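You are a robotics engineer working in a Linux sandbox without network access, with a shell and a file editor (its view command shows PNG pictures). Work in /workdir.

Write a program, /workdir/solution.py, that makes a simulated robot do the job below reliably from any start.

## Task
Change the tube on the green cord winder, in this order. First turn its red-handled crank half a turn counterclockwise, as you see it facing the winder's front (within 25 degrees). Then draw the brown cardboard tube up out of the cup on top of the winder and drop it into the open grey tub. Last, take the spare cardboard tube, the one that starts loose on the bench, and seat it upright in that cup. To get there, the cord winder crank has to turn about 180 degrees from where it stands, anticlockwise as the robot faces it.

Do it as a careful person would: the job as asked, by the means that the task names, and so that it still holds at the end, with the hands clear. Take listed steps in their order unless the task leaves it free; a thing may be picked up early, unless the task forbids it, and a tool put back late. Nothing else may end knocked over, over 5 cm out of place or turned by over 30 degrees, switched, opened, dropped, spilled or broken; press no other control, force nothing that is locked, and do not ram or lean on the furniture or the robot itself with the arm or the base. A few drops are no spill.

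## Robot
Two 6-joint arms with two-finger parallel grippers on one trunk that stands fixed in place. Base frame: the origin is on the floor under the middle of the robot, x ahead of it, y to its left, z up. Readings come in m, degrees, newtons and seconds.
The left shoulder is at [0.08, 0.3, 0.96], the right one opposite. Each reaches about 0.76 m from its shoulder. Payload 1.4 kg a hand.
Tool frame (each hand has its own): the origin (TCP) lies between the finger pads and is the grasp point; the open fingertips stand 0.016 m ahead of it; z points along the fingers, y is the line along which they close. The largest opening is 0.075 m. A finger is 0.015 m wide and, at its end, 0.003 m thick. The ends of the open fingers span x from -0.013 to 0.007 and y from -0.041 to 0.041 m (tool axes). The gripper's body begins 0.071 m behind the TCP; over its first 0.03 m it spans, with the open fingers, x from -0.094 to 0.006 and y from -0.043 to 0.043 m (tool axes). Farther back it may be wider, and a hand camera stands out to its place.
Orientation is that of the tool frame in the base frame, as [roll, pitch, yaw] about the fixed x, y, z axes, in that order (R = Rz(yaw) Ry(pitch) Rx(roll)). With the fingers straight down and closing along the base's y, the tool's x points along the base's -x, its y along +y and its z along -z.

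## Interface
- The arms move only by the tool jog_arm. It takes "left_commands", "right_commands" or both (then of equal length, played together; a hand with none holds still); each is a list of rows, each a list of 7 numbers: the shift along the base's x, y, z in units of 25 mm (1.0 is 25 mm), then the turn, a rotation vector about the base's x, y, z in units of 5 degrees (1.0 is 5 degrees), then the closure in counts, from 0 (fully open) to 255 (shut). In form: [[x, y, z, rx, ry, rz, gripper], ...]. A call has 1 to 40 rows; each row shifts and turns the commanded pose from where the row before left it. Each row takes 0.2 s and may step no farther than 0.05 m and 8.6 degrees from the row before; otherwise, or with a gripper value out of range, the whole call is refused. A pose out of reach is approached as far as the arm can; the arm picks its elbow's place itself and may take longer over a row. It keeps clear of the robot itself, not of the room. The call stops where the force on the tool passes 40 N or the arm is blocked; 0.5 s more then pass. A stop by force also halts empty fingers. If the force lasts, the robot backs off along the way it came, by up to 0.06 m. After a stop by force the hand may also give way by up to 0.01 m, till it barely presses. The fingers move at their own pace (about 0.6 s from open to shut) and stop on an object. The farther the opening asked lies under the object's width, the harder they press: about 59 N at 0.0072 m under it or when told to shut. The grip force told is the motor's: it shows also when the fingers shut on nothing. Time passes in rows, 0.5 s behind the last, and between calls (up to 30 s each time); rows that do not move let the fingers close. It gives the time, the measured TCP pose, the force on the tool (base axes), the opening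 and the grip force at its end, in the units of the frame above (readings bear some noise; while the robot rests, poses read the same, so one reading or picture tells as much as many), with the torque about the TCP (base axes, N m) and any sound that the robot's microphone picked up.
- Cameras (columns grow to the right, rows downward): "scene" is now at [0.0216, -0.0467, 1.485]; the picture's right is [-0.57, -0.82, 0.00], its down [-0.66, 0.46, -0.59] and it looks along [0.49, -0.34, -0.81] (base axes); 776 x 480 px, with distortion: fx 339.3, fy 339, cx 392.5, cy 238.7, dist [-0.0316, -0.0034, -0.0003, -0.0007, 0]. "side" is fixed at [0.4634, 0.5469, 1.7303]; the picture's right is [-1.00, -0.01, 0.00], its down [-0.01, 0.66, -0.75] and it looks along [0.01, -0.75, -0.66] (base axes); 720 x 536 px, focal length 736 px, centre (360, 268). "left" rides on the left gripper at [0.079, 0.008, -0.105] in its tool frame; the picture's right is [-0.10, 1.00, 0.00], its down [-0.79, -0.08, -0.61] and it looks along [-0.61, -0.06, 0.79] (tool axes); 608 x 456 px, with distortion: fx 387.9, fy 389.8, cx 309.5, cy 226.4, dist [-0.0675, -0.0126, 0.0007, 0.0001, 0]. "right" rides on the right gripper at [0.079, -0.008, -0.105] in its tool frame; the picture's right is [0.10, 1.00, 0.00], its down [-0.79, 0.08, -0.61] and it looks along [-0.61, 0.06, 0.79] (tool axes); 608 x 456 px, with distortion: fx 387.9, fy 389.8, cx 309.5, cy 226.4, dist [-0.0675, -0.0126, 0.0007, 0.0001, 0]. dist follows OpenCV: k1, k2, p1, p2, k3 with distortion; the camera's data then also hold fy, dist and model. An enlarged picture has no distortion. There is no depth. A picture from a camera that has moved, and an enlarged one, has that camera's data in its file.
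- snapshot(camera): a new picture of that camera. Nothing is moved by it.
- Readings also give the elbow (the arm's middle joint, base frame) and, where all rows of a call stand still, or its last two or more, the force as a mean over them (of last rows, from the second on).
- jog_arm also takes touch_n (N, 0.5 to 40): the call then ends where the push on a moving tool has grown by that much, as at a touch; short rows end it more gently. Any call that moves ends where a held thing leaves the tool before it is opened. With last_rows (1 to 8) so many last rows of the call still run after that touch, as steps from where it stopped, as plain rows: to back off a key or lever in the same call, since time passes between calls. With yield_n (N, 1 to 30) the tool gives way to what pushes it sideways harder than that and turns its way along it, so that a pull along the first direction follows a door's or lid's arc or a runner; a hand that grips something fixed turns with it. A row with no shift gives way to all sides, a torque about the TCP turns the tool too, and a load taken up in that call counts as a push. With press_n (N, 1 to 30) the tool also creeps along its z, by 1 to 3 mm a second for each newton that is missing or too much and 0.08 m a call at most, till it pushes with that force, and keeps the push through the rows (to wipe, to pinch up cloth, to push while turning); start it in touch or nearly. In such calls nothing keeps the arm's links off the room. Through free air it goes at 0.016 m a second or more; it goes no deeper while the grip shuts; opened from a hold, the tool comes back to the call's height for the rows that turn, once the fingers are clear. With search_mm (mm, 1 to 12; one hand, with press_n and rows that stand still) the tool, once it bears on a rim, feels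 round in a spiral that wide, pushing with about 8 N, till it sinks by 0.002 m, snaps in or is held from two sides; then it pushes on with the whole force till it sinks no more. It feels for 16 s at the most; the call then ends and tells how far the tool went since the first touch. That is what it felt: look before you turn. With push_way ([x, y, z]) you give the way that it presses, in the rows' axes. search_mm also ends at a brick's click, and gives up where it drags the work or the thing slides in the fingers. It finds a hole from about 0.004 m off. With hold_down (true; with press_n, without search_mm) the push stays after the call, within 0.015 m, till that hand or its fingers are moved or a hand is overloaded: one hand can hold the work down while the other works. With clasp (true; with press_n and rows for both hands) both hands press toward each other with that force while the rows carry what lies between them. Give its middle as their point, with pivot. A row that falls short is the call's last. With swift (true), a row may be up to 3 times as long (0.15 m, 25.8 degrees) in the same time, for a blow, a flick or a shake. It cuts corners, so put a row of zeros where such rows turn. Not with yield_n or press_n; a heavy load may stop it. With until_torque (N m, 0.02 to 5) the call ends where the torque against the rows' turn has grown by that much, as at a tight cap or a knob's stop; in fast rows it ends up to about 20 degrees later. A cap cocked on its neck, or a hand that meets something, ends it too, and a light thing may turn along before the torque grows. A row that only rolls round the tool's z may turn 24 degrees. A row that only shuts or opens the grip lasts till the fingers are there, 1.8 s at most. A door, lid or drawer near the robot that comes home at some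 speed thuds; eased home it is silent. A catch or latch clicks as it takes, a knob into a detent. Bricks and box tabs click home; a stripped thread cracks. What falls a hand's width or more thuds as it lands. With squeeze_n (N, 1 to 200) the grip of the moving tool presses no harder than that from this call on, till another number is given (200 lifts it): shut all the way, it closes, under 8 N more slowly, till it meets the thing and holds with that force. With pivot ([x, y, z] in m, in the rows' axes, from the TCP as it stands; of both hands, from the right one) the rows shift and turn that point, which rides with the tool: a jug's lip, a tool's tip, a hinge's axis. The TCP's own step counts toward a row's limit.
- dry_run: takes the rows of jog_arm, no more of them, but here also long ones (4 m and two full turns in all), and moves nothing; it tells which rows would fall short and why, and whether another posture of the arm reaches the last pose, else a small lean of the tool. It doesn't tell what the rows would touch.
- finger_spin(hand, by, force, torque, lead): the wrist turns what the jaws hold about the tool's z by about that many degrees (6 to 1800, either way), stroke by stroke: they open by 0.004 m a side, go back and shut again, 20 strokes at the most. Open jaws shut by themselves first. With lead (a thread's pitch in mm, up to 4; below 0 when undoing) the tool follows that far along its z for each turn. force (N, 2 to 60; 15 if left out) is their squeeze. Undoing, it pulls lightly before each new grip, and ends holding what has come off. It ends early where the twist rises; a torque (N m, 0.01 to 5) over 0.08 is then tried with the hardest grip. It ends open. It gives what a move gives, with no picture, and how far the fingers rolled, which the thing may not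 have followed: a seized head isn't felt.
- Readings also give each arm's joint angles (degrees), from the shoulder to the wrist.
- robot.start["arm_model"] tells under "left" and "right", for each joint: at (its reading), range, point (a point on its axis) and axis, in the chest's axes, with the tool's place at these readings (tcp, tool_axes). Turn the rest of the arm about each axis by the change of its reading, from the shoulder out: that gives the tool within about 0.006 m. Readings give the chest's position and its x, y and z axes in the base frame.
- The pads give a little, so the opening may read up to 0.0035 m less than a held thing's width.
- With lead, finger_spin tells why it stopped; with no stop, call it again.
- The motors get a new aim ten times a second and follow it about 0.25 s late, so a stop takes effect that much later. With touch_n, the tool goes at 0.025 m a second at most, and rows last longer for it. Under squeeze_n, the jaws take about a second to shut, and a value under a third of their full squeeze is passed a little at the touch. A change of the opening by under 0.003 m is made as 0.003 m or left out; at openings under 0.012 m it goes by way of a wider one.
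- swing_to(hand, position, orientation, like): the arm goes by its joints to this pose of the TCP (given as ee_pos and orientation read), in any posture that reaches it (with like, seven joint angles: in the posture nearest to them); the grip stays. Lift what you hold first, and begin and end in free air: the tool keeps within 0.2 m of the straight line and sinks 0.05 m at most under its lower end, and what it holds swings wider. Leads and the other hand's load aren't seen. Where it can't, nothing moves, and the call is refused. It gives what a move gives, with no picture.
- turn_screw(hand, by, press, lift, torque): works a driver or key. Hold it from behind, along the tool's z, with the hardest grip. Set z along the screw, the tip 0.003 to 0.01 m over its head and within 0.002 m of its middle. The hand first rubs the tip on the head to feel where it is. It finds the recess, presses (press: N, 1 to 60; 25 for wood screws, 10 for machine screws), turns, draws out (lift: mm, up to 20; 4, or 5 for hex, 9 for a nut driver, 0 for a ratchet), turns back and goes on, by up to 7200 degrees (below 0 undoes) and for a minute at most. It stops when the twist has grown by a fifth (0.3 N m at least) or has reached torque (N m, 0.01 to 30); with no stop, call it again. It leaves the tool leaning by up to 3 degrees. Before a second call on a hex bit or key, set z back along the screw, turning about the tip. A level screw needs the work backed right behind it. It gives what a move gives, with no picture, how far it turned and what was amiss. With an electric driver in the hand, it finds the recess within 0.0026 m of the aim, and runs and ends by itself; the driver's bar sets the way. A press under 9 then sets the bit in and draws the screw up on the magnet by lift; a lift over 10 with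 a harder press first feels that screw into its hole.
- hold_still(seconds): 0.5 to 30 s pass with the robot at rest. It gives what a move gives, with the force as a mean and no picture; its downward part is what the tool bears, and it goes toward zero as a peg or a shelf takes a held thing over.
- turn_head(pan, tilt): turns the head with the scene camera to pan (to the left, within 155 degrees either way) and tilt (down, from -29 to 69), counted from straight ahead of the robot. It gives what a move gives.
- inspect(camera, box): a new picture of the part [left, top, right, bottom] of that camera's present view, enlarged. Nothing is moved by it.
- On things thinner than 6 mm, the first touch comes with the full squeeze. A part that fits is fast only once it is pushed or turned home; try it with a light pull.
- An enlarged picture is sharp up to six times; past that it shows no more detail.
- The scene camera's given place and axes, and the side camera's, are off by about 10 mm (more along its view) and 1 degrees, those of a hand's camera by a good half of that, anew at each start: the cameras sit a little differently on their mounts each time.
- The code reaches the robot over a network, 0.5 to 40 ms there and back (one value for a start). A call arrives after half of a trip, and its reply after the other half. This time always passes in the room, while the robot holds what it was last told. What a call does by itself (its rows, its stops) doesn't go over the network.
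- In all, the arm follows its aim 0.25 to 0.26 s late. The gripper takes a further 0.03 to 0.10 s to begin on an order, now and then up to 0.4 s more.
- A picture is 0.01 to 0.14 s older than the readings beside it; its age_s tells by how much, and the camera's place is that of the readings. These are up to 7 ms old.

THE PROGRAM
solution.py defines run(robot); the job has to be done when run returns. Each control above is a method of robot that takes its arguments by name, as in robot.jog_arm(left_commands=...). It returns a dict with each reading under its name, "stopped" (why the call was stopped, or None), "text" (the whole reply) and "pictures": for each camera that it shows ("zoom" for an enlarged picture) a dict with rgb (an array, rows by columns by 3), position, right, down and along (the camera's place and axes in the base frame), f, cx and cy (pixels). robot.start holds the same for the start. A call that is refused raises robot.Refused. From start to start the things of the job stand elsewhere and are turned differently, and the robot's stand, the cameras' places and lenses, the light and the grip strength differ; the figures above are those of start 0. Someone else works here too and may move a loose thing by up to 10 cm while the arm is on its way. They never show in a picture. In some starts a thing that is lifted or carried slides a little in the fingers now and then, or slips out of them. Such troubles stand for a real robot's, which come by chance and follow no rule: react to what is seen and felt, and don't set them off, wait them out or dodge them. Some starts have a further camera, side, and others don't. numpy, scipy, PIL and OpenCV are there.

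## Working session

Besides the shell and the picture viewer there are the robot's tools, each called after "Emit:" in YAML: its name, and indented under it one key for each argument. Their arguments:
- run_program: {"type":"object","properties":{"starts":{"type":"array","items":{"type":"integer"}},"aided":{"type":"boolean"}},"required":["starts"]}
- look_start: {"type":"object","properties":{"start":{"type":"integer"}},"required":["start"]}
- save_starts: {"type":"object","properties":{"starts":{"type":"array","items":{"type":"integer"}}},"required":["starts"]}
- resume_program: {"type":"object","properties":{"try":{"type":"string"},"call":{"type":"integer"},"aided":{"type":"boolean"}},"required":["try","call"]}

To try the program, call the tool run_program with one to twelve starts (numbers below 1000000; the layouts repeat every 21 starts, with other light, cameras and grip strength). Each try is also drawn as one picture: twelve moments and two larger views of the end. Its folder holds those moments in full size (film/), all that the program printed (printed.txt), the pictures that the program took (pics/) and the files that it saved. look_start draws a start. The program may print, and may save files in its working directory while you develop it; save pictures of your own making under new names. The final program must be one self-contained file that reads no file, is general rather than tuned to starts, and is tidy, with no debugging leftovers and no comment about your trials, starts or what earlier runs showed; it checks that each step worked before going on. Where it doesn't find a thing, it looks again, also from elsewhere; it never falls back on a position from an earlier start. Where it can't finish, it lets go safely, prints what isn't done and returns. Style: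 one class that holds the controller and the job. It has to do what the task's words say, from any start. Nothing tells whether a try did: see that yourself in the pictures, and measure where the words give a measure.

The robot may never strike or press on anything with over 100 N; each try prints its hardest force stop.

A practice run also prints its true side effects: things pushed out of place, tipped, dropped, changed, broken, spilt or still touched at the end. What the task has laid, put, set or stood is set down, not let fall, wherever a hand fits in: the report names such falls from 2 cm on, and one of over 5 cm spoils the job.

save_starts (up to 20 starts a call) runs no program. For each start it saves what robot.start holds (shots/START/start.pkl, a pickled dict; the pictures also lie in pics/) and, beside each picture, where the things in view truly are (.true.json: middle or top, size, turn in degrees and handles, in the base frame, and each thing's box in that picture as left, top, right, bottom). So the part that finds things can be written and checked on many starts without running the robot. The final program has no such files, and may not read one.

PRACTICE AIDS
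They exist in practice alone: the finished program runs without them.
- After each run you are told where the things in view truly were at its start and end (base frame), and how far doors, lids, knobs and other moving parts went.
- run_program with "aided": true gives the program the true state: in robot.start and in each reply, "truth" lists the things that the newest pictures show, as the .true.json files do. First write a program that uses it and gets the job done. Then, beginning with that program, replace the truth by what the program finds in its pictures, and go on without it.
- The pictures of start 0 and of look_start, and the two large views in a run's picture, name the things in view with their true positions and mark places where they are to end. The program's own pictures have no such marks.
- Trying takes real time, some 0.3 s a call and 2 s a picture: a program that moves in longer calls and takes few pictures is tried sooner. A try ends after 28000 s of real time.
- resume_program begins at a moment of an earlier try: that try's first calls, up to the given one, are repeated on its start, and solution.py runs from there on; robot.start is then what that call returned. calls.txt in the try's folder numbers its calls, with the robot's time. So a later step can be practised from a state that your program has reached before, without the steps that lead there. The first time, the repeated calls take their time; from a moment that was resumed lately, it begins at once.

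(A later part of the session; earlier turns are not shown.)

```bash
cd /workdir && cat build.sh && ./build.sh final && wc -l solution.py && sed -n 1,330p solution.py
```

```text
#!/bin/bash
cd /workdir
if [ "$1" = final ]; then cat src/[a-e]_*.py > solution.py; else cat src/[a-e]_*.py src/y_fault.py src/z_dev.py > solution.py; echo "FAULTS = ${1:-{\}}" >> solution.py; fi
python3 -m py_compile solution.py && wc -l solution.py
1363 solution.py
1363 solution.py
"""Change the tube on the cord winder: crank half a turn, old tube into the tub, spare into the cup.

The head camera maps the bench by fitting the outlines of simple solids to its pictures.  The hand
cameras guide the last centimetres to each grasp, and every move is planned against that map.
Lengths are in metres and angles in degrees.
"""
import itertools

import cv2
import numpy as np
from numpy.linalg import norm
from scipy.spatial.transform import Rotation


# ---------------------------------------------------------------------------------------- geometry

UP = np.array([0.0, 0.0, 1.0])


def first_of(items):
    return items[0]


def turn(vector):
    """Rotation matrix of a rotation vector."""
    return cv2.Rodrigues(np.radians(np.asarray(vector, float)))[0]


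def turn_between(first, second):
    """Rotation vector that takes the first orientation to the second."""
    return Rotation.from_matrix(second @ first.T).as_rotvec(degrees=True)


def unit(vector):
    return np.asarray(vector, float) / norm(vector)


def swing(first, second):
    """Smallest rotation that takes one direction to another."""
    normal = np.cross(first, second)
    size = norm(normal)
    return turn(normal / max(size, 1e-9) * np.degrees(np.arctan2(size, first @ second)))


def level(heading):
    """Horizontal unit vector."""
    return turn(UP * heading)[:, 0]


def bearing(vector):
    return np.degrees(np.arctan2(vector[1], vector[0]))


def tool_axes(heading, dip):
    """Fingers pointing along a heading and dipped below the horizontal, the camera under them."""
    return turn(UP * heading) @ turn([0, 90 + dip, 0])


def between(first, second, step, step_angle):
    """Evenly spaced poses that lead from one pose to another, the last included."""
    shift, spin = second[0] - first[0], turn_between(first[1], second[1])
    count = int(np.ceil(max(norm(shift) / step, norm(spin) / step_angle, 1)))
    return [(first[0] + shift * share, turn(spin * share) @ first[1])
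            for share in np.arange(1, count + 1) / count]


def shifted(pose, shift):
    return pose[0] + shift, pose[1]


def forward(axes):
    """The horizontal way that a tool faces, whatever its dip."""
    return unit(np.cross(axes[:, 1], UP))


def placed(points, position, axes):
    return points @ axes.T + position


def underside(points, axes):
    """The place under the middle of turned points that is level with their lowest."""
    turned = points @ axes.T
    return np.r_[turned[:, :2].mean(axis=0), turned[:, 2].min()]


def block(low, high, counts=(2, 2, 2)):
    """A grid of points that fills a box."""
    return np.array(list(itertools.product(*map(np.linspace, low, high, counts))))


def prism(half_x, half_y, corner, levels, step=10):
    """Vertices of an upright solid with rounded corners; levels are pairs of height and inset."""
    angles = np.radians(np.arange(step / 2, 360, step))
    out = np.column_stack([np.cos(angles), np.sin(angles)])
    core = np.sign(out) * [half_x - corner, half_y - corner]
    return np.vstack([np.column_stack([core + out * (corner - inset), np.full(len(out), z)])
                      for z, inset in levels])


def rod(radius, length):
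    """Vertices of a chamfered cylinder along z, about its middle."""
    end, edge = length / 2, 0.001
    return prism(radius, radius, radius, [(-end, edge), (edge - end, 0), (end - edge, 0), (end, edge)])


# ------------------------------------------------------------------------------------ the workplace
# The map's origin is on the bench under the winder's cup; its x runs from the winder's front to its
# back.  A pose is a position and a rotation matrix; a tube is its centre and its axis.

TUBE_RADIUS, TUBE_LENGTH = 0.0149, 0.07
TUBE = rod(TUBE_RADIUS, TUBE_LENGTH)
TUB_HALF, TUB_HEIGHT = np.array([0.07, 0.055]), 0.06
TUB = prism(*TUB_HALF, 0.008, [(0, 0), (TUB_HEIGHT, 0)], 30)

SEAT, RIM = 0.156, 0.176
SEATED = (UP * (SEAT + TUBE_LENGTH / 2), UP)
HUB, CRANK_RADIUS = np.array([-0.098, 0, 0.105]), 0.062
PLATE = prism(0.135, 0.09, 0.003, [(0, 0.001), (0.002, 0), (0.01, 0), (0.012, 0.002)], 30) + [0.076, 0, 0]
BODY = prism(0.05, 0.045, 0.012, [(0.02, 0), (0.138, 0), (0.144, 0.0016), (0.1484, 0.006), (0.15, 0.011)])
CUP = prism(0.0235, 0.0235, 0.018, [(0.15, 0), (RIM + 0.002, 0)], 30)
CUP_FRONT = [placed(block([0.019, -0.006, 0.15], [0.0235, 0.006, RIM + 0.001]), 0, turn(UP * heading))
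             for heading in range(90, 271, 30)]
CONE = block([0.07, -0.08, 0.012], [0.2, 0.08, 0.135])
CONE_BOX = np.array([0.15, 0, 0.055]), turn(UP * 45), np.array([0.039, 0.039, 0.045]), 0.034
GUIDE = [block([0.14, -0.07, 0], [0.16, -0.05, 0.24]), block([0.062, -0.07, 0.205], [0.16, 0.01, 0.24])]
HANDLE = rod(0.011, 0.06)[:, ::-1] + [0, 0, CRANK_RADIUS]
CRANK_ARM = block([0.028, -0.013, -0.047], [0.04, 0.013, CRANK_RADIUS + 0.012])


def tube_solid(tube):
    return placed(TUBE, tube[0], swing(UP, tube[1]))


def foot_of(tube):
    return tube[0] - tube[1] * TUBE_LENGTH / 2


def tube_in_tool(tube, pose):
    """A tube in the frame of a tool, its axis pointing away from the hand camera's side."""
    axis = tube[1] @ pose[1]
    return (tube[0] - pose[0]) @ pose[1], -axis if axis[0] > 0 else axis


def tube_from_tool(held, pose):
    return placed(held[0], *pose), pose[1] @ held[1]


def stands(tube):
    return abs(tube[1][2]) > 0.9


def by_ends(held):
    return abs(held[1][1]) > 0.7


def within_tub(tub, points, margin=0.0):
    """Whether points lie over the tub's floor."""
    return bool(np.all(np.abs(((points - tub[0]) @ tub[1])[..., :2]) < TUB_HALF - margin))


def crank_axes(angle):
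    """The crank's orientation, at an angle counterclockwise from straight up as seen from the front."""
    return turn([-angle, 0, 0])


def handle_at(angle):
    return HUB + crank_axes(angle) @ UP * CRANK_RADIUS


def winder_parts(crank):
    """The winder's handle, plate and body, as parts to fit."""
    handle, arm = (placed(solid, HUB, crank_axes(crank)) for solid in (HANDLE, CRANK_ARM))
    return [(handle, "red", []), (PLATE, "green", [BODY, CUP, CONE, handle, arm]),
            (BODY, "green", [PLATE, CUP, handle, arm])]


def tube_part(tube):
    """A tube as a part to fit."""
    in_cup = norm(tube[0] - SEATED[0]) < 0.06
    return tube_solid(tube), "card", CUP_FRONT if in_cup else []


def box_round(solid, position=(0, 0, 0), axes=np.eye(3)):
    """An obstacle: the centre, axes, half sizes and rounding of the box round a placed solid."""
    low, high = solid.min(axis=0), solid.max(axis=0)
    return position + axes @ (low + high) / 2, axes, (high - low) / 2, 0.0


def tube_box(tube):
    return tube[0], swing(UP, tube[1]), UP * (TUBE_LENGTH / 2 - 0.007), TUBE_RADIUS


def tub_boxes(tub):
    """The four walls of the tub."""
    outer = np.r_[TUB_HALF, TUB_HEIGHT]
    walls = [block(inner, outer) for inner in ([outer[0] - 0.003, -outer[1], 0], [-outer[0], outer[1] - 0.003, 0])]
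    return [box_round(wall * [sign, sign, 1], *tub) for wall in walls for sign in (1, -1)]


def distance_to(boxes, points):
    """Least distance from points to obstacles; below zero where they are inside."""
    centres, axes, halves, rounding = map(np.array, zip(*boxes))
    beyond = np.abs((points - centres[:, None]) @ axes) - halves[:, None]
    outside = norm(np.maximum(beyond, 0), axis=2) + np.minimum(beyond.max(axis=2), 0)
    return np.min(outside - rounding[:, None])


# ---------------------------------------------------------------------------------------- the robot

SIDES = {"left": 1, "right": -1}
WIDE, AJAR, NARROW = 0.075, 0.056, 0.046
UPPER_ARM, FOREARM, WRIST_LINK, LONGEST_SPAN = 0.264, 0.2523, 0.074, 0.5155
PALM = block([-0.094, -0.046, -0.095], [0.006, 0.046, -0.071], (6, 6, 2))
MOTOR = prism(0.03, 0.03, 0.03, [(-0.11, 0), (-0.15, 0)], 45) + [-0.044, 0, 0]
CAMERA = placed(block([-0.0125] * 3, [0.0125] * 3, (3, 3, 3)), [0.088, 0, -0.119], turn([0, -37.6, 0]))
CAMERA_STALK = block([0, -0.01, -0.13], [0.075, 0.01, -0.114], (6, 2, 2))


def fingers(gap):
    """The two fingers, as points of the tool frame."""
    slices = []
    for back in np.linspace(-0.016, 0.068, 9):
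        top = np.interp(back, [-0.016, 0.03, 0.05, 0.058], [-0.005, -0.044, -0.075, -0.097])
        thickness = np.interp(back, [-0.016, 0.06], [0.003, 0.03])
        slices.append(block([top, gap / 2, -back], [0.007, gap / 2 + thickness, -back], (3, 2, 1)))
    return [np.vstack(slices) * [1, side, 1] for side in (-1, 1)]


def hand_solids(hand, gap):
    return [*fingers(gap), PALM, MOTOR, CAMERA + [0, 0.008 * SIDES[hand], 0], CAMERA_STALK]


def arm_base(hand):
    return np.array([0.06, 0.3 * SIDES[hand], 0.96])


def park_pose(hand, dip=25):
    """A pose of the base frame that is clear of the bench and of the head camera's view."""
    return np.array([0.3, 0.42 * SIDES[hand], 1.08]), tool_axes(0, dip)


def lifted(pose):
    """A pose that has raised a held tube off the bench, or out of the cup."""
    return shifted(pose, UP * (0.045 if pose[0][2] > SEAT else 0.022))


def drawn_back(pose):
    return shifted(pose, -0.058 * pose[1][:, 2])


def arm_posture(hand, position, axes):
    """The wrist's two joints and the elbow for a tool pose of the base frame, and the reach to spare.

    None if the arm can't take that pose.
    """
    base = arm_base(hand)
    wrist = position + axes @ [-0.044, 0, -0.1663]
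    outward = unit((wrist - base) * [1, 1, 0])
    across = np.cross(UP, outward)
    link = unit(axes[:, 2] - across * (axes[:, 2] @ across))
    shoulder, knuckle = base + 0.02 * outward, wrist - WRIST_LINK * link
    span = norm(knuckle - shoulder)
    if not 0.1 < span < LONGEST_SPAN:
        return None
    rise = np.degrees(np.arccos((span ** 2 + UPPER_ARM ** 2 - FOREARM ** 2) / (2 * span * UPPER_ARM)))
    elbow = shoulder + UPPER_ARM * turn(-rise * across) @ unit(knuckle - shoulder)
    pitch = np.degrees(np.arctan2(np.cross(knuckle - elbow, link) @ across, (knuckle - elbow) @ link))
    roll = np.degrees(np.arccos(np.clip(axes[:, 0] @ np.cross(across, link), -1, 1)))
    if not -70 < pitch < 98 or roll > 112 or abs(axes[:, 2] @ across) > 0.98:
        return None
    return np.array([wrist, knuckle, elbow]), LONGEST_SPAN - span


def arm_solids(joints):
    """The wrist and the forearm, as points."""
    bulk = np.vstack([np.eye(3), -np.eye(3)]) * 0.045
    return [np.vstack([bulk + point for point in np.linspace(first, second, 4)])
            for first, second in zip(joints, joints[1:])]


# ------------------------------------------------------------------------------------------ vision

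OUTLINE_POINTS = 150


def make_view(picture, close=False):
    """An undistorted picture with its pinhole camera and the colour measures used to find things.

    From afar, cardboard is told by how it differs from the bench's wood.  Close up it is what is
    brown, or black in the shade of the fingers.
    """
    lens = np.array([[picture["f"], 0, picture["cx"]],
                     [0, picture.get("fy", picture["f"]), picture["cy"]], [0, 0, 1]])
    rgb = np.asarray(picture["rgb"], np.float32)
    if "dist" in picture:
        rgb = cv2.undistort(rgb, lens, np.asarray(picture["dist"], float))
    axes = Rotation.from_matrix(np.column_stack([picture[key] for key in ("right", "down", "along")]))
    red, green, blue = cv2.split(np.log(cv2.GaussianBlur(rgb, (0, 0), 0.9) + 10))
    warm, yellow = red - green, green - blue
    woody = (warm > 0.04) & (yellow > warm + 0.05) & (yellow < 0.6) & (red > 4)
    wood_warm, wood_yellow, wood_red = (np.median(plane[woody]) if woody.any() else 0.0
                                        for plane in (warm, yellow, red))
    if close:
        card = np.clip(warm + np.clip(3.7 - green, 0, 0.5) * (warm > -0.05), 0, 0.45) * (warm < yellow + 0.35)
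    else:
        card = np.clip(warm - wood_warm + 0.12 * (red - wood_red), -0.06, 0.3)
        card[(yellow > 0.75) | (warm > yellow + 0.05)] = -0.06
    grey = np.clip(wood_warm + wood_yellow - warm - yellow, 0, 0.5)
    grey[warm < -0.2] = 0
    return {"origin": np.array(picture["position"], float), "axes": axes.as_matrix(), "lens": lens,
            "rgb": rgb, "hidden": np.zeros(warm.shape, np.uint8), "card": card, "grey": grey,
            "red": np.clip(warm - yellow, 0, 0.5),
            "green": np.clip(-warm - 0.1, 0, 0.4) * np.clip(1.2 + 10 * yellow, 0, 1)}


def project(view, points):
    seen = (np.atleast_2d(points) - view["origin"]) @ view["axes"] @ view["lens"].T
    return seen[:, :2] / np.maximum(seen[:, 2:], 0.005)


def sight_line(view, pixel):
    return unit(view["axes"] @ np.linalg.solve(view["lens"], [pixel[0], pixel[1], 1.0]))


def at_height(view, pixel, z):
    """The point at a given height that a pixel shows."""
    line = sight_line(view, pixel)
    return view["origin"] + line * (z - view["origin"][2]) / line[2]
```

```bash
cd /workdir && sed -n 330,720p solution.py
```

```text
def pixels_per_metre(view, point):
    return view["lens"][0, 0] / max((point - view["origin"]) @ view["axes"][:, 2], 0.2)


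def silhouette(view, *solids):
    """Mask of the pixels that convex solids cover."""
    mask = np.zeros(view["hidden"].shape, np.uint8)
    for solid in solids:
        hull = cv2.convexHull(np.clip(project(view, solid), -5000, 5000).astype(np.float32))
        cv2.fillConvexPoly(mask, np.round(hull * 8).astype(np.int32), 1, shift=3)
    return mask


def grown(mask, pixels):
    size = 2 * int(round(pixels)) + 1
    return cv2.dilate(mask, cv2.getStructuringElement(cv2.MORPH_ELLIPSE, (size, size)))


def match_shape(view, wanted, solids, centre, allowed, front=()):
    """Slide what shows of solids behind others over a picture to where it holds the most of a measure.

    Gives the contrast with its surroundings there, and the allowed pixel that the centre went to.
    """
    anchor = project(view, centre)[0]
    outlines = [np.clip(project(view, solid) - anchor, -250, 250) / 2 for solid in (*solids, *front)]
    half = int(np.abs(np.vstack(outlines[:len(solids)])).max() * 1.4) + 3
    shape = np.zeros((2 * half + 1,) * 2, np.uint8)
    for index, outline in enumerate(outlines):
        hull = cv2.convexHull(np.round((outline + half) * 8).astype(np.int32))
        cv2.fillConvexPoly(shape, hull, int(index < len(solids)), shift=3)
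    ring = grown(shape, max(1.5, 0.15 * np.sqrt(shape.sum()))) - shape
    seen = 1 - view["hidden"]
    planes = np.dstack([wanted * seen, seen]).astype(np.float32)[::2, ::2]
    inner, outer = (cv2.filter2D(planes, -1, kernel / np.float32(kernel.sum() + 1e-3), borderType=cv2.BORDER_CONSTANT)
                    for kernel in (shape, ring))
    score = inner[..., 0] / np.maximum(inner[..., 1], 0.5) - outer[..., 0] / np.maximum(outer[..., 1], 0.3)
    _, best, _, pixel = cv2.minMaxLoc(score * allowed[::2, ::2])
    return best, 2.0 * np.array(pixel)


def trace_edges(view, solid, colour, reach, hidden):
    """Follow a convex solid's outline and find, across it, where its colour measure falls off.

    Gives the outline's points, their normals and edges in the picture, and how many were in view.
    """
    pixels = project(view, solid)
    first = cv2.convexHull(pixels.astype(np.float32), returnPoints=False)[:, 0]
    second = np.roll(first, -1)
    sides = pixels[second] - pixels[first]
    lengths = norm(sides, axis=1) + 1e-9
    ends = np.cumsum(lengths)
    along = (np.arange(OUTLINE_POINTS) + 0.5) / OUTLINE_POINTS * ends[-1]
    side = np.searchsorted(ends, along)
    share = ((ends[side] - along) / lengths[side])[:, None]
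    points = share * solid[first[side]] + (1 - share) * solid[second[side]]
    spots = project(view, points)
    normals = sides[side][:, ::-1] * [1, -1] / lengths[side, None]
    normals *= np.sign(np.sum(normals * (spots - spots.mean(axis=0))))

    offsets = np.arange(-reach - 4, reach + 5)
    grid = (spots[:, None] + offsets[:, None] * normals[:, None]).astype(np.float32)
    covered = cv2.remap(hidden, grid, None, cv2.INTER_NEAREST, borderValue=1)
    in_view = covered[:, reach + 1:reach + 8].max(axis=1) == 0
    measure = cv2.remap(view[colour], grid, None, cv2.INTER_LINEAR, borderMode=cv2.BORDER_REPLICATE)
    rgb = cv2.remap(view["rgb"], grid, None, cv2.INTER_LINEAR, borderMode=cv2.BORDER_REPLICATE)
    fall = (measure[:, 1:-7] + measure[:, 2:-6] + measure[:, 3:-5]
            - measure[:, 5:-3] - measure[:, 6:-2] - measure[:, 7:-1]) / 3
    fall[covered[:, 4:-4] > 0] = 0
    nearness = np.exp(-0.5 * (offsets[4:-4] / reach) ** 2)
    best = np.argmax(np.sqrt(np.maximum(fall, 0)) * nearness, axis=1)
    rows = np.arange(len(best))
    found = in_view & (fall[rows, best] > 0.03)

    # The edge lies where the colours of its two sides are mixed half and half.
    window = rgb[rows[:, None], best[:, None] + np.arange(9)]
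    contrast = window[:, :2].mean(axis=1) - window[:, -2:].mean(axis=1)
    slope = np.maximum(np.einsum("nkc,nc->nk", window[:, :-1] - window[:, 1:], contrast), 0) ** 2 + 1e-9
    shift = offsets[best + 4] + slope @ np.arange(-3.5, 4) / slope.sum(axis=1)
    return points[found], normals[found], (spots + shift[:, None] * normals)[found], in_view.sum()


def fit_pose(view, parts, pivot, spread, start=(0, 0, 0), reaches=(14, 9, 6, 4, 3, 3)):
    """Shift and turn solids about a pivot until their outlines lie on a picture's edges.

    A part is its vertices, its colour measure and the solids in front of it.  The spread tells how
    far each of the three shifts and three turns may be off.  Gives the shift, the rotation vector
    and the share of the visible outline that found its edge.
    """
    spread = np.array(spread, float) + 1e-6
    numbers = np.r_[start, 0.0, 0.0, 0.0]

    def moved(points, by):
        return placed(points - pivot, pivot + by[:3], turn(by[3:]))

    for reach in reaches:
        traces = [trace_edges(view, moved(solid, numbers), colour, reach,
                              view["hidden"] | silhouette(view, *(moved(other, numbers) for other in front)))
                  for solid, colour, front in parts]
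        points, normals, edges = (np.vstack([trace[k] for trace in traces]) for k in range(3))
        points = (points - pivot - numbers[:3]) @ turn(numbers[3:]) + pivot
        misses = [np.sum((project(view, moved(points, numbers + step)) - edges) * normals, axis=1)
                  for step in [np.zeros(6), *np.diag(spread * 0.01)]]
        miss, slopes = misses[0], (np.column_stack(misses[1:]) - misses[0][:, None]) / 0.01
        known, change = numbers / spread, np.zeros(6)
        for scale in (reach, reach / 2, reach / 4, reach / 4):
            trust = 0.3 / (1 + ((miss + slopes @ change) / scale) ** 2) ** 2
            change = -np.linalg.solve(slopes.T * trust @ slopes + np.eye(6), slopes.T * trust @ miss + known)
        numbers += change * spread
    visible = max(sum(trace[3] for trace in traces), OUTLINE_POINTS / 4)
    return numbers[:3], numbers[3:], np.sum(np.abs(miss + slopes @ change) < 1.5) / visible


def guess_winder(view):
    """The winder's pose, roughly, from its green patch in a wide picture; None if there is none."""
    wanted, anywhere = np.clip(view["green"] / 0.25, 0, 1), np.ones_like(view["hidden"])
    middle = np.array([0.04, 0, 0.06])

    def match(line, distance, heading):
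        centre, axes = view["origin"] + distance * line, turn(UP * heading)
        solids = [placed(solid - middle, centre, axes) for solid in (PLATE, BODY)]
        score, pixel = match_shape(view, wanted, solids, centre, anywhere)
        line = sight_line(view, pixel)
        return score, line, (view["origin"] + distance * line - axes @ middle, axes)

    line = match(view["axes"][:, 2], 0.85, 0)[1]
    score, _, pose = max((match(line, distance, heading) for distance in np.geomspace(0.6, 1.2, 13)
                          for heading in (-24, 0, 24)), key=first_of)
    return pose if score > 0.3 else None


def register(view):
    """Move a view's camera to where the winder's outline says it is; False if that doesn't fit."""
    pivot = np.array([0, 0, 0.08])

    def adjust(parts, spread, reaches):
        shift, spin, quality = fit_pose(view, parts, pivot, spread, reaches=reaches)
        view["origin"] = pivot + (view["origin"] - pivot - shift) @ turn(spin)
        view["axes"] = turn(spin).T @ view["axes"]
        return quality

    _, pixel = match_shape(view, view["green"], [PLATE, BODY], pivot, silhouette(view, block(pivot - 0.1, pivot + 0.1)))
    view["axes"] = swing(sight_line(view, pixel), unit(pivot - view["origin"])) @ view["axes"]
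    adjust(winder_parts(0)[1:], [0.03, 0.03, 0.03, 3, 3, 8], (25, 18, 12, 8, 5))
    crank = find_crank(view)
    return crank is not None and adjust(winder_parts(crank), [0.02, 0.02, 0.02, 3, 3, 3], (8, 5, 3, 3)) > 0.6


def find_crank(view):
    """The crank's angle; None if its handle doesn't show."""
    angle = max(range(0, 360, 8), key=lambda a: np.sum(view["red"] * silhouette(view, winder_parts(a)[0][0])))
    _, spin, quality = fit_pose(view, winder_parts(angle)[:1], HUB, [0, 0, 0, 10, 0, 0], reaches=(8, 5, 3, 3))
    return angle - spin[0] if quality > 0.4 else None


def find_bench_front(view):
    """The map's x at which the bench top drops into the shade of its front face."""
    grid = block([-0.06, -0.2, 0], [-0.3, 0.3, 0], (121, 40, 1))
    pixels = project(view, grid).astype(np.float32).reshape(121, 40, 2)
    light = np.log(np.median(cv2.remap(view["rgb"].mean(axis=2), pixels, None, cv2.INTER_LINEAR), axis=1) + 5)
    return grid[40 * (np.argmax(light[:-4] - light[4:] > 0.24) + 2), 0]


def find_on_bench(view, colour, wanted, shapes, region):
    """Search a region for the best of some solids, each resting on the bench at its own origin.

    Gives how well it fits, the solid's index, its position and its further turn.
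    """
    def match(shape, position):
        centre = shape.mean(axis=0)
        score, pixel = match_shape(view, wanted, [shape + position], centre + position,
                                   silhouette(view, region + centre))
        return score, at_height(view, pixel, centre[2] + position[2]) - centre

    seed = max((match(shape, region.mean(axis=0)) for shape in shapes[::3]), key=first_of)[1]
    score, position, index = max(((*match(shape, seed), index) for index, shape in enumerate(shapes)), key=first_of)
    if score < 0.45:
        return 0.0, index, position, np.eye(3)
    shift, spin, quality = fit_pose(view, [(shapes[index] + position, colour, [])], position,
                                    [0.015, 0.015, 0, 0, 0, 15], reaches=(8, 5, 3, 3))
    return quality, index, position + shift, turn(spin)


def find_tub(view, region):
    """The tub's pose; None if it doesn't show."""
    turns = [turn(UP * heading) for heading in range(0, 180, 20)]
    quality, index, position, axes = find_on_bench(view, "grey", np.clip((view["grey"] - 0.12) / 0.15, 0, 1),
                                                   [placed(TUB, 0, axes) for axes in turns], region)
    return (position, axes @ turns[index]) if quality > 0.6 else None


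def card_patches(view):
    """How surely each pixel shows cardboard rather than the wood of the bench."""
    return np.clip((view["card"] - 0.03) / 0.06, 0, 1) * (1 - view["hidden"])


def tub_mouth(view, tub):
    return grown(silhouette(view, placed(TUB[TUB[:, 2] > 0], *tub)), 2)


def shows_tube_in_tub(view, tub):
    whole_tube = silhouette(view, TUBE + tub[0]).sum()
    return np.sum(card_patches(view) * tub_mouth(view, tub)) > 0.2 * whole_tube


def end_contrast(view, tube):
    """How much a tube's visible end differs in brightness from its side.

    From above, this is what tells a standing tube from one that lies along the line of sight.
    """
    axis = tube[1] * np.sign(tube[1] @ (view["origin"] - tube[0]))
    end, collar = (silhouette(view, placed(rod(0.012, length), tube[0] + axis * (TUBE_LENGTH - length) / 2,
                                           swing(UP, axis))) for length in (0.002, 0.022))
    light = view["rgb"].mean(axis=2) + 5
    face, side = (cv2.mean(light, mask)[0] for mask in (end, np.uint8(collar > grown(end, 2))))
    return abs(np.log(face / side)) if face and side else 0.0


def find_loose_tube(view, wanted, region):
    """The likeliest tube that stands or lies in a region of the bench; None if there is none."""
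    guesses = []
    for ways in ([(UP * TUBE_LENGTH / 2, UP)], [(UP * TUBE_RADIUS, level(angle)) for angle in range(0, 180, 20)]):
        quality, index, position, axes = find_on_bench(view, "card", wanted, list(map(tube_solid, ways)), region)
        if quality > 0.6:
            tube = position + ways[index][0], axes @ ways[index][1]
            guesses.append((quality + 2 * end_contrast(view, tube), tube))
    if not guesses:
        return None
    centre, axis = max(guesses, key=first_of)[1]
    on_plate = np.all(centre[:2] > PLATE.min(axis=0)[:2]) and np.all(centre[:2] < PLATE.max(axis=0)[:2])
    return at_height(view, project(view, centre)[0], centre[2] + on_plate * PLATE[:, 2].max()), axis


def find_tubes(view, region, tub):
    """Up to two tubes that are in the cup or in a region of the bench, outside the tub."""
    tubes = [tube for tube in [find_tube_in_cup(view)] if tube]
    wanted = card_patches(view) * (1 - tub_mouth(view, tub))
    while len(tubes) < 2:
        tube = find_loose_tube(view, wanted * (1 - grown(silhouette(view, *map(tube_solid, tubes)), 4)), region)
        if tube is None:
            break
        tubes.append(tube)
    return tubes


def find_tube_in_cup(view):
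    """The tube that is in or on the cup; None if it is empty."""
    centre = SEATED[0]
    upper_part = rod(TUBE_RADIUS, 0.05) + centre + UP * 0.01
    score, pixel = match_shape(view, card_patches(view), [upper_part], centre,
                               silhouette(view, block(centre - 0.02, centre + 0.02)))
    if score < 0.4:
        return None
    shift, spin, quality = fit_pose(view, [tube_part(SEATED)], centre, [0.003, 0.003, 0.001, 2, 2, 0],
                                    at_height(view, pixel, centre[2]) - centre, (8, 5, 3, 3))
    return (centre + shift, turn(spin) @ UP) if quality > 0.4 else None


def find_near(view, parts, pivot, window, turning):
    """Find parts up to a window's width from where they are expected; gives what fit_pose does."""
    solid, colour, front = parts[0]
    centre = solid.mean(axis=0)
    _, pixel = match_shape(view, view[colour], [solid], centre,
                           silhouette(view, block(centre - window, centre + window)), front)
    matched = view["origin"] + sight_line(view, pixel) * norm(centre - view["origin"]) - centre
    fits = [fit_pose(view, parts, pivot, [window / 2] * 3 + [turning] * 3, start) for start in (matched, np.zeros(3))]
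    return max(fits, key=lambda fit: fit[2])


def is_bare(view, patch):
    """Whether a patch of the bench shows nothing but wood or cardboard."""
    inside = silhouette(view, patch) > 0
    return inside.any() and np.mean((view["card"][inside] < -0.055) | (view["grey"][inside] > 0.2)) < 0.08


def find_fingertip(light, pixel):
    """The end of the dark finger that points up to near a pixel."""
    left, top = np.round(pixel).astype(int) - 60
    window = light[top:top + 140, left:left + 120]
    darkest, usual = np.percentile(window, [3, 60])
    dark = cv2.morphologyEx(np.uint8(window < darkest + 0.4 * (usual - darkest)), cv2.MORPH_OPEN, np.ones((3, 3)))
    _, labels = cv2.connectedComponents(dark)
    rows, columns = np.nonzero(labels == 1 + np.argmax(np.bincount(labels.ravel(), minlength=2)[1:]))
    if not len(rows):
        return pixel
    return np.array([left + columns[rows < rows.min() + 3].mean(), top + rows.min() - 0.5])


# ------------------------------------------------------------------------------------------ the job

TUBE_SQUEEZE, HANDLE_SQUEEZE = 12, 25
TIGHT, CLEAR, ENOUGH, ROOMY = 0.006, 0.012, 0.018, 0.025
HEADINGS = (0, -6, 6, -12, 12, -19, 19, -27, 27, -40, 40)
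# A tube is put down upright, on its other end or lying: the rise of its axis, and the hand's headings.
WAYS_TO_REST = [(90, HEADINGS), (-90, (-80, 80, -100, 100, -115, 115, -130, 130)), (0, [0]), (0, [-50]), (0, [50])]
ATTEMPTS = 10


def best_plan(options, rooms_of, least=TIGHT):
    """Of pairs of a penalty and a plan, the plan whose tightest place leaves most for its penalty."""
    best, best_score = None, -np.inf
    for penalty, plan in sorted(options, key=first_of):
        needed, tightest = max(least, best_score + penalty), ENOUGH
        if needed >= ENOUGH:
            break
        for room in rooms_of(plan):
            tightest = min(tightest, room)
            if tightest <= needed:
                break
        else:
            best, best_score = plan, tightest - penalty
    return best


class TubeChange:
    """Controls the arms and the cameras, and does the job with them.

    One hand works at a time while the other is parked.  A mishap is raised as a RuntimeError; the
    step is then taken up again from a fresh look at the bench.
    """

    def __init__(self, robot):
        self.robot = robot
        self.reading = robot.start
        self.hand = self.near_hand = "right"
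        self.command = {hand: self.read_pose(hand) for hand in SIDES}
        self.opening = dict.fromkeys(SIDES, WIDE)
        self.way_out = None
        self.lag = 0.008

        # How the map lies in the arms' readings and in the head camera's; where the hand cameras sit.
        self.origin, self.facing = np.zeros(3), np.eye(3)
        self.twist = dict.fromkeys(SIDES, np.eye(3))
        self.at_cup = None
        self.head = np.zeros(3), np.eye(3)
        self.mount = {}

        # What is known of the workplace.
        self.wide_view = self.bench_view = self.bench_front = None
        self.crank = self.crank_goal = self.tub = None
        self.tubes = {"old": SEATED, "spare": None}
        self.held_name = self.held = None
        self.missed_at = np.full(3, np.inf)

    # ------------------------------------------------------------------------------------- the steps

    def run(self):
        steps = [("drawing the arms back", self.stow_arms), ("finding the things", self.map_workplace),
                 ("turning the crank", self.turn_crank),
                 ("dropping the old tube into the tub", self.discard_old_tube),
                 ("seating the spare tube", self.seat_spare_tube)]
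        for index, (name, step) in enumerate(steps):
            if not self.persist(step):
                self.let_go()
                print("Not done:", "; ".join(left for left, _ in steps[index:]))
                return
            print("Done:", name)

    def persist(self, step):
        """Repeat a step until it sees that its work is done."""
        for _ in range(ATTEMPTS):
            try:
                self.back_out()
                if step():
                    return True
            except (RuntimeError, self.robot.Refused) as mishap:
                print("Looking again:", mishap)
        return False

    def let_go(self):
        """Put down what is held and take the hand away."""
        for action in (self.back_out, self.set_down, self.back_out, self.park):
            try:
                action()
            except (RuntimeError, self.robot.Refused) as mishap:
                print("While letting go:", mishap)

    def stow_arms(self):
        for hand in SIDES:
            self.hand = hand
            position, axes = self.pose()
            self.follow([(np.array([0.32, position[1], position[2] + 0.015]), axes), park_pose(hand)])
        return True

    def map_workplace(self):
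        """Find the things with the head camera, then tie the nearer arm to them with its own camera."""
        self.find_winder()
        self.survey()
        self.crank_goal = self.crank + 180
        self.use(self.near_hand)
        position = handle_at(self.crank) - [0.11, 0, 0]
```

```bash
cd /workdir && sed -n 720,1040p solution.py
```

```text
        position = handle_at(self.crank) - [0.11, 0, 0]
        position[2] = max(position[2], 0.14)
        self.travel((position, tool_axes(0, 25)))
        self.align_on_crank(0.05)
        return True

    def turn_crank(self):
        def clear_of_crank(spare):
            return all(self.plan_stroke(start, end, spare) for start, end in strokes)

        self.survey()
        rest = self.crank_goal - self.crank
        if abs(rest) < 8:
            return True
        angles = np.linspace(self.crank, self.crank_goal, int(abs(rest) // 110) + 2)
        strokes = list(zip(angles, angles[1:]))
        if self.held is None and clear_of_crank(self.tubes["spare"]):
            self.stroke(self.plan_stroke(*strokes[0], self.tubes["spare"]))
        else:
            self.pick("spare")
            self.set_down(clear_of_crank)
        return False

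    def discard_old_tube(self):
        self.survey()
        if "old" not in self.tubes:
            return True
        self.pick("old", self.plan_drop)
        if not self.drop_into_tub():
            other = next(hand for hand in SIDES if hand != self.hand)
            self.set_down(lambda tube: self.plan_grasp(tube, other, easy=True))
        return False

    def seat_spare_tube(self):
        def seatable(held, hand):
            return hand == self.near_hand and self.plan_put(held, hand, UP * SEAT, taken=self.tubes["spare"])

        self.survey()
        if self.held is None and norm(self.tubes["spare"][0] - SEATED[0]) < 0.008:
            return True
        self.pick("spare", seatable)
        if seatable(self.held, self.hand):
            self.seat()
        else:
            self.set_down(lambda tube: self.plan_grasp(tube, self.near_hand, seatable, easy=True),
                          lambda tube: self.plan_grasp(tube, self.near_hand, easy=True))
        return False

    # ------------------------------------------------------------------------------------- handiwork

    def stroke(self, poses):
        """Take the handle and carry it along an arc; it doesn't spin, so the hand turns with it."""
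        back = np.array([-0.065, 0, 0])
        self.use(self.near_hand)
        self.opening[self.hand] = AJAR
        self.travel(shifted(poses[0], back))
        self.align_on_crank(0.02)
        self.way_out = shifted(poses[0], back)
        self.follow(poses[:1], 0.012)
        self.creep(poses[0][0], 0.002, 0.004)
        self.grip(HANDLE_SQUEEZE, 0.022, "the handle")
        try:
            self.follow(poses[1:])
            for _ in range(3):
                lag = swing(*((position - HUB) * [0, 1, 1] for position in (self.pose()[0], poses[-1][0])))
                if norm(turn_between(np.eye(3), lag)) < 3:
                    break
                position, axes = self.to_map(self.command[self.hand])
                self.follow([(HUB + lag @ (position - HUB), lag @ axes)])
            self.follow([self.pose()])
        finally:
            self.way_out = shifted(self.pose(), back)
        self.back_out()

    def pick(self, name, usable=None):
        """Take a tube and lift it, if possible with a hand and a grasp that suit its further use."""
        if self.held is not None:
            return
        tube = self.tubes[name]
        in_cup = tube[0][2] > SEAT
        hands = [self.near_hand] + [hand for hand in SIDES if hand != self.near_hand and not in_cup]
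        plans = ((hand, self.plan_grasp(tube, hand, test)) for test in (usable, None) for hand in hands)
        hand, plan = next((choice for choice in plans if choice[1]), (None, None))
        if plan is None:
            raise RuntimeError(f"no hand can get at the {name} tube")
        stand_off, grasp, opening = plan
        self.use(hand)
        self.opening[hand] = opening
        self.travel(stand_off)
        self.align_on_tube(tube, 0.02)
        self.way_out = stand_off
        self.creep(grasp[0], 0.004, 0.008, 0.012)
        self.align_on_tube(tube, 0.012)
        self.creep(grasp[0])
        self.grip(TUBE_SQUEEZE, np.ptp(tube_solid(tube) @ grasp[1][:, 1]), f"the {name} tube")
        if in_cup:
            self.at_cup = self.origin, self.twist[hand]
        self.held_name, self.held = name, tube_in_tool(tube, self.pose())
        self.way_out = lifted(grasp)
        self.creep(self.way_out[0], 0.004, 0.008, 0.012)
        self.way_out = None
        self.check_held()

    def drop_into_tub(self):
        """Lower the held tube into the tub and let it go; False if this hand doesn't get there."""
        for _ in range(4):
            plan = self.plan_drop(self.held, self.hand)
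            if not plan:
                return False
            above, inside = plan
            self.travel(above)
            slide = self.check_held()
            view = self.head_view(self.tub[0] + UP * 0.04, 0.2)
            tub = find_tub(view, block(self.tub[0] - [0.13, 0.13, 0], self.tub[0] + [0.13, 0.13, 0]))
            if tub is None:
                raise RuntimeError("the tub is no longer where it was")
            moved, self.tub = norm(tub[0] - self.tub[0]), tub
            if moved < 0.008 and slide < 0.006:
                self.sight_held(view)
                self.creep(above[0], 0.004, 0.008)
                self.way_out = above
                self.follow([inside], 0.015)
                self.release(NARROW)
                self.back_out()
                return True
        raise RuntimeError("the tub or the tube keeps shifting")

    def seat(self):
        """Centre the held tube over the cup by both cameras, lower it in and let go once it is home."""
        if self.at_cup:
            self.origin, self.twist[self.hand] = self.at_cup
        pose = self.hover_over(UP * SEAT)
        for height in (RIM + 0.012, RIM + 0.007, RIM + 0.007, RIM + 0.007):
            self.bring_foot(height)
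            self.check_held()
            self.sight_held(self.head_view(UP * RIM, 0.1))
            if height < RIM + 0.01 and norm(foot_of(self.held_tube())[:2]) < 0.0015:
                break
        self.bring_foot(RIM - 0.004, 0.003)
        self.bring_foot(SEAT + 0.001)
        self.check_held()
        foot = foot_of(self.held_tube())
        if foot[2] > SEAT + 0.008 or norm(foot[:2]) > 0.008:
            raise RuntimeError("the tube did not go into the cup")
        self.leave_tube(pose[1])

    def set_down(self, *wishes):
        """Stand or lay the held tube on a bare spot of the bench, meeting the first wish that can be met."""
        if self.held is None:
            return
        place = next(filter(None, map(self.plan_spot, (*wishes, None))), None)
        if not place:
            raise RuntimeError("there is no room to put the tube down")
        pose = self.hover_over(*place)
        self.follow([shifted(pose, UP * 0.012)], 0.015)
        self.check_held()
        depth = tube_solid(self.held_tube())[:, 2].min() + 0.002
        self.creep(self.pose()[0] - UP * depth, 0.01, 0.003)
        self.leave_tube(pose[1])

    def hover_over(self, *place):
        """Carry the held tube to above a spot, allowing for slides; gives the pose that sets it down."""
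        for _ in range(4):
            pose = self.plan_put(self.held, self.hand, *place)
            if not pose:
                break
            self.travel(lifted(pose))
            if self.check_held() < 0.004:
                self.way_out = lifted(pose)
                return pose
        raise RuntimeError("the tube has shifted in the fingers")

    def bring_foot(self, height, step=0.007):
        self.creep(UP * height, 0.0012, 0.0024, step, foot_of(self.held))

    def leave_tube(self, axes):
        """Stop pressing the tube down, open the fingers and draw them back."""
        command = self.to_map(self.command[self.hand])
        self.follow([shifted(command, UP * max(self.pose()[0][2] - command[0][2] - self.lag, 0))])
        self.release(AJAR)
        self.way_out = drawn_back((self.pose()[0], axes))
        self.back_out()

    # -------------------------------------------------------------------------------------- planning

    def obstacles(self, but=None, crank=True):
        """Boxes round all that is on the bench, but for one tube and the one that is held."""
        bench = block([self.bench_front, -2, -1], [2, 2, 0])
        boxes = [box_round(solid) for solid in (bench, PLATE, BODY, CUP, *GUIDE)] + [CONE_BOX] + tub_boxes(self.tub)
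        if crank:
            boxes += [box_round(solid, HUB, crank_axes(self.crank)) for solid in (HANDLE, CRANK_ARM)]
        return boxes + [tube_box(tube) for name, tube in self.tubes.items()
                        if name != self.held_name and tube is not but]

    def rooms(self, hand, poses, points, boxes, slack=0.0):
        """The clearance of the arm and of points on its tool at each pose, or its spare reach if less.

        The slack is added to the spare reach.
        """
        for pose in poses:
            posture = arm_posture(hand, *self.to_base(pose, hand))
            if posture is None:
                yield -1.0
            else:
                arm = arm_solids((posture[0] - self.origin) @ self.facing)
                yield min(posture[1] + slack, distance_to(boxes, np.vstack([placed(points, *pose), *arm])))

    def shoulder(self, hand):
        return (arm_base(hand) - self.origin) @ self.facing

    def heading_to(self, point, hand):
        return bearing(point - self.shoulder(hand))

    def plan_stroke(self, start, end, spare):
        """The poses for one stroke of the crank; None if the spare tube, placed so, is in its way."""
        angles = np.linspace(start, end, int(abs(end - start) / 5) + 2)
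        crank = np.vstack([block(solid.min(axis=0), solid.max(axis=0), (4, 2, 4)) for solid in (HANDLE, CRANK_ARM)])
        swept = np.vstack([placed(crank, HUB, crank_axes(angle)) for angle in angles])
        if distance_to([tube_box(spare)], swept) < CLEAR:
            return None
        boxes = self.obstacles(self.tubes["spare"], crank=False) + [tube_box(spare)]
        points = np.vstack(hand_solids(self.near_hand, AJAR))

        def rooms_of(poses):
            ends = [shifted(pose, [back, 0, 0]) for pose in (poses[0], poses[-1]) for back in (0, -0.03, -0.065)]
            return self.rooms(self.near_hand, ends + poses[::2], points, boxes)

        options = [(6e-5 * abs(roll + 10) + 2e-4 * abs(dip - 25),
                    [(handle_at(angle), crank_axes(roll + angle - angles.mean()) @ tool_axes(0, dip))
                     for angle in angles])
                   for dip in (25, 15, 35) for roll in range(-55, 40, 15)]
        return best_plan(options, rooms_of, CLEAR)

    def plan_grasp(self, tube, hand, usable=None, easy=False):
        """A stand-off pose, a grasp and an opening for taking a tube; None if there is none.

        A grip is a height above the tube's middle, a depth past it, a quarter turn for taking a lying
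        tube by its ends, and a penalty.  An easy grasp has the firmest grip and room to spare.
        """
        if stands(tube):
            headings = [(self.heading_to(tube[0], hand) + offset, 1e-4 * abs(offset)) for offset in HEADINGS]
            dips = [(dip, 2e-4 * abs(dip - 30)) for dip in (10, 15, 18, 21, 24, 27, 30, 35, 42, 50, 60)]
            grips = [(0.015, 0.002, 0, 0.0), (0.021, -0.002, 0, 0.003), (0.025, -0.004, 0, 0.006)]
            stand_offs, least = [(0.06, 0.015), (0.03, 0.05)], CLEAR if easy else TIGHT
        else:
            headings = [(bearing(tube[1] * sign), 0.0) for sign in (1, -1)]
            dips = [(dip, 1e-4 * abs(dip - 50)) for dip in range(30, 111, 5)]
            grips = [(0.008, 0.002, 0, 0.0), (0.008, 0.002, 90, 0.03)]
            stand_offs, least = [(0.02, 0.045), (0.035, 0.035)], TIGHT
        options = []
        for (dip, dip_penalty), grip in itertools.product(dips, grips[:1] if easy else grips):
            height, depth, across, grip_penalty = grip
            grasps = [((tube[0] + UP * height + depth * level(heading + across), tool_axes(heading + across, dip)),
                       dip_penalty + grip_penalty + penalty) for heading, penalty in headings]
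            grasps = [(grasp, penalty) for grasp, penalty in grasps if arm_posture(hand, *self.to_base(grasp, hand))]
            if grasps and (usable is None or usable(tube_in_tool(tube, grasps[0][0]), hand)):
                options += [(penalty + 0.1 * (WIDE - opening) + 0.05 * up,
                             (shifted(grasp, up * UP - back * forward(grasp[1])), grasp, opening))
                            for grasp, penalty in grasps for back, up in stand_offs
                            for opening in ([WIDE] if across else [WIDE, AJAR, NARROW])]
        boxes = self.obstacles(tube)
        points = {opening: np.vstack(hand_solids(hand, opening)) for opening in (WIDE, AJAR, NARROW)}

        def rooms_of(plan):
            stand_off, grasp, opening = plan
            yield from self.rooms(hand, [grasp, lifted(grasp)], points[opening], boxes)
            yield from self.rooms(hand, between(grasp, stand_off, 0.025, 10), points[opening], boxes)

        return best_plan(options, rooms_of, least)

    def plan_put(self, held, hand, spot, rise=90, offsets=HEADINGS, taken=None):
        """The pose that rests a tube, held so, on a spot; None if there is none.

        The tube's axis rises by a given angle, and the hand faces off the arm's heading by an offset.
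        """
        if by_ends(held):
            dips = [] if rise else [(dip, 0.0) for dip in (35, 45, 55)]
        else:
            true_dip = np.degrees(np.arctan2(-held[1][2], -held[1][0])) + 90 - rise
            dips = [(true_dip + lean, 2e-3 * abs(lean)) for lean in (0, -4, 4)]
        heading, solid, options = self.heading_to(spot, hand), tube_solid(held), []
        for (dip, penalty), offset in itertools.product(dips, offsets):
            axes = tool_axes(heading + offset, dip)
            options.append((penalty + 1e-4 * abs(offset), (spot - underside(solid, axes), axes)))
        boxes, points = self.obstacles(taken), np.vstack(hand_solids(hand, WIDE if by_ends(held) else AJAR))
        return best_plan(options, lambda pose: self.rooms(hand, [lifted(pose), pose, drawn_back(pose)], points, boxes),
                         TIGHT if rise else 0.003)

    def plan_spot(self, suits):
        """The nearest bare spot that suits the held tube, and how it is to rest there."""
        here = self.held_tube()[0] * [1, 1, 0]
        spots = block([self.bench_front + 0.03, -0.3, 0], [self.bench_front + 0.23, 0.4, 0], (9, 29, 1))
        others = self.obstacles()[1:]
        others += [box_round(block([-0.07, -0.025, 0], [0.07, 0.025, 0]), tube[0] * [1, 1, 0])
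                   for name, tube in self.tubes.items() if name != self.held_name]
        for spot in sorted(spots, key=lambda spot: norm(spot - here) + 0.15 * (spot[0] < self.bench_front + 0.06)):
            patch = block(spot - [0.025, 0.035, 0], spot + [0.035, 0.035, 0], (4, 5, 1))
            if distance_to(others, patch) < 0.005 or not is_bare(self.bench_view, patch):
                continue
            for way in WAYS_TO_REST:
                pose = self.plan_put(self.held, self.hand, spot, *way)
                if (pose and (suits is None or suits(tube_from_tool(self.held, pose)))
                        and self.plan_route(self.pose(), lifted(pose))):
                    return spot, *way
        return None

    def plan_drop(self, held, hand):
        """Poses above the tub and in it for letting go of a tube held so; None if there are none."""
        heading, solid = self.heading_to(self.tub[0], hand), tube_solid(held)[::4]
        options = []
        for dip, offset in itertools.product((0, 10, 20, 30, 40, 55), HEADINGS[:3]):
            axes = tool_axes(heading + offset, dip)
            for short in (0, 0.012, 0.024, 0.036):
                position = self.tub[0] - short * level(heading) - underside(solid, axes)
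                if within_tub(self.tub, placed(solid, position, axes), 0.014):
                    above = position + UP * (TUB_HEIGHT + 0.02), axes
                    options += [(0.15 * (height + short) + 1e-4 * (abs(dip - 30) + abs(offset)),
                                 (above, (position + UP * height, axes))) for height in (0.016, 0.032, 0.048, 0.064)]
        boxes, points = self.obstacles(), np.vstack(hand_solids(hand, WIDE if by_ends(held) else NARROW))
        return best_plan(options, lambda poses: self.rooms(hand, poses, points, boxes), 0.01)
```

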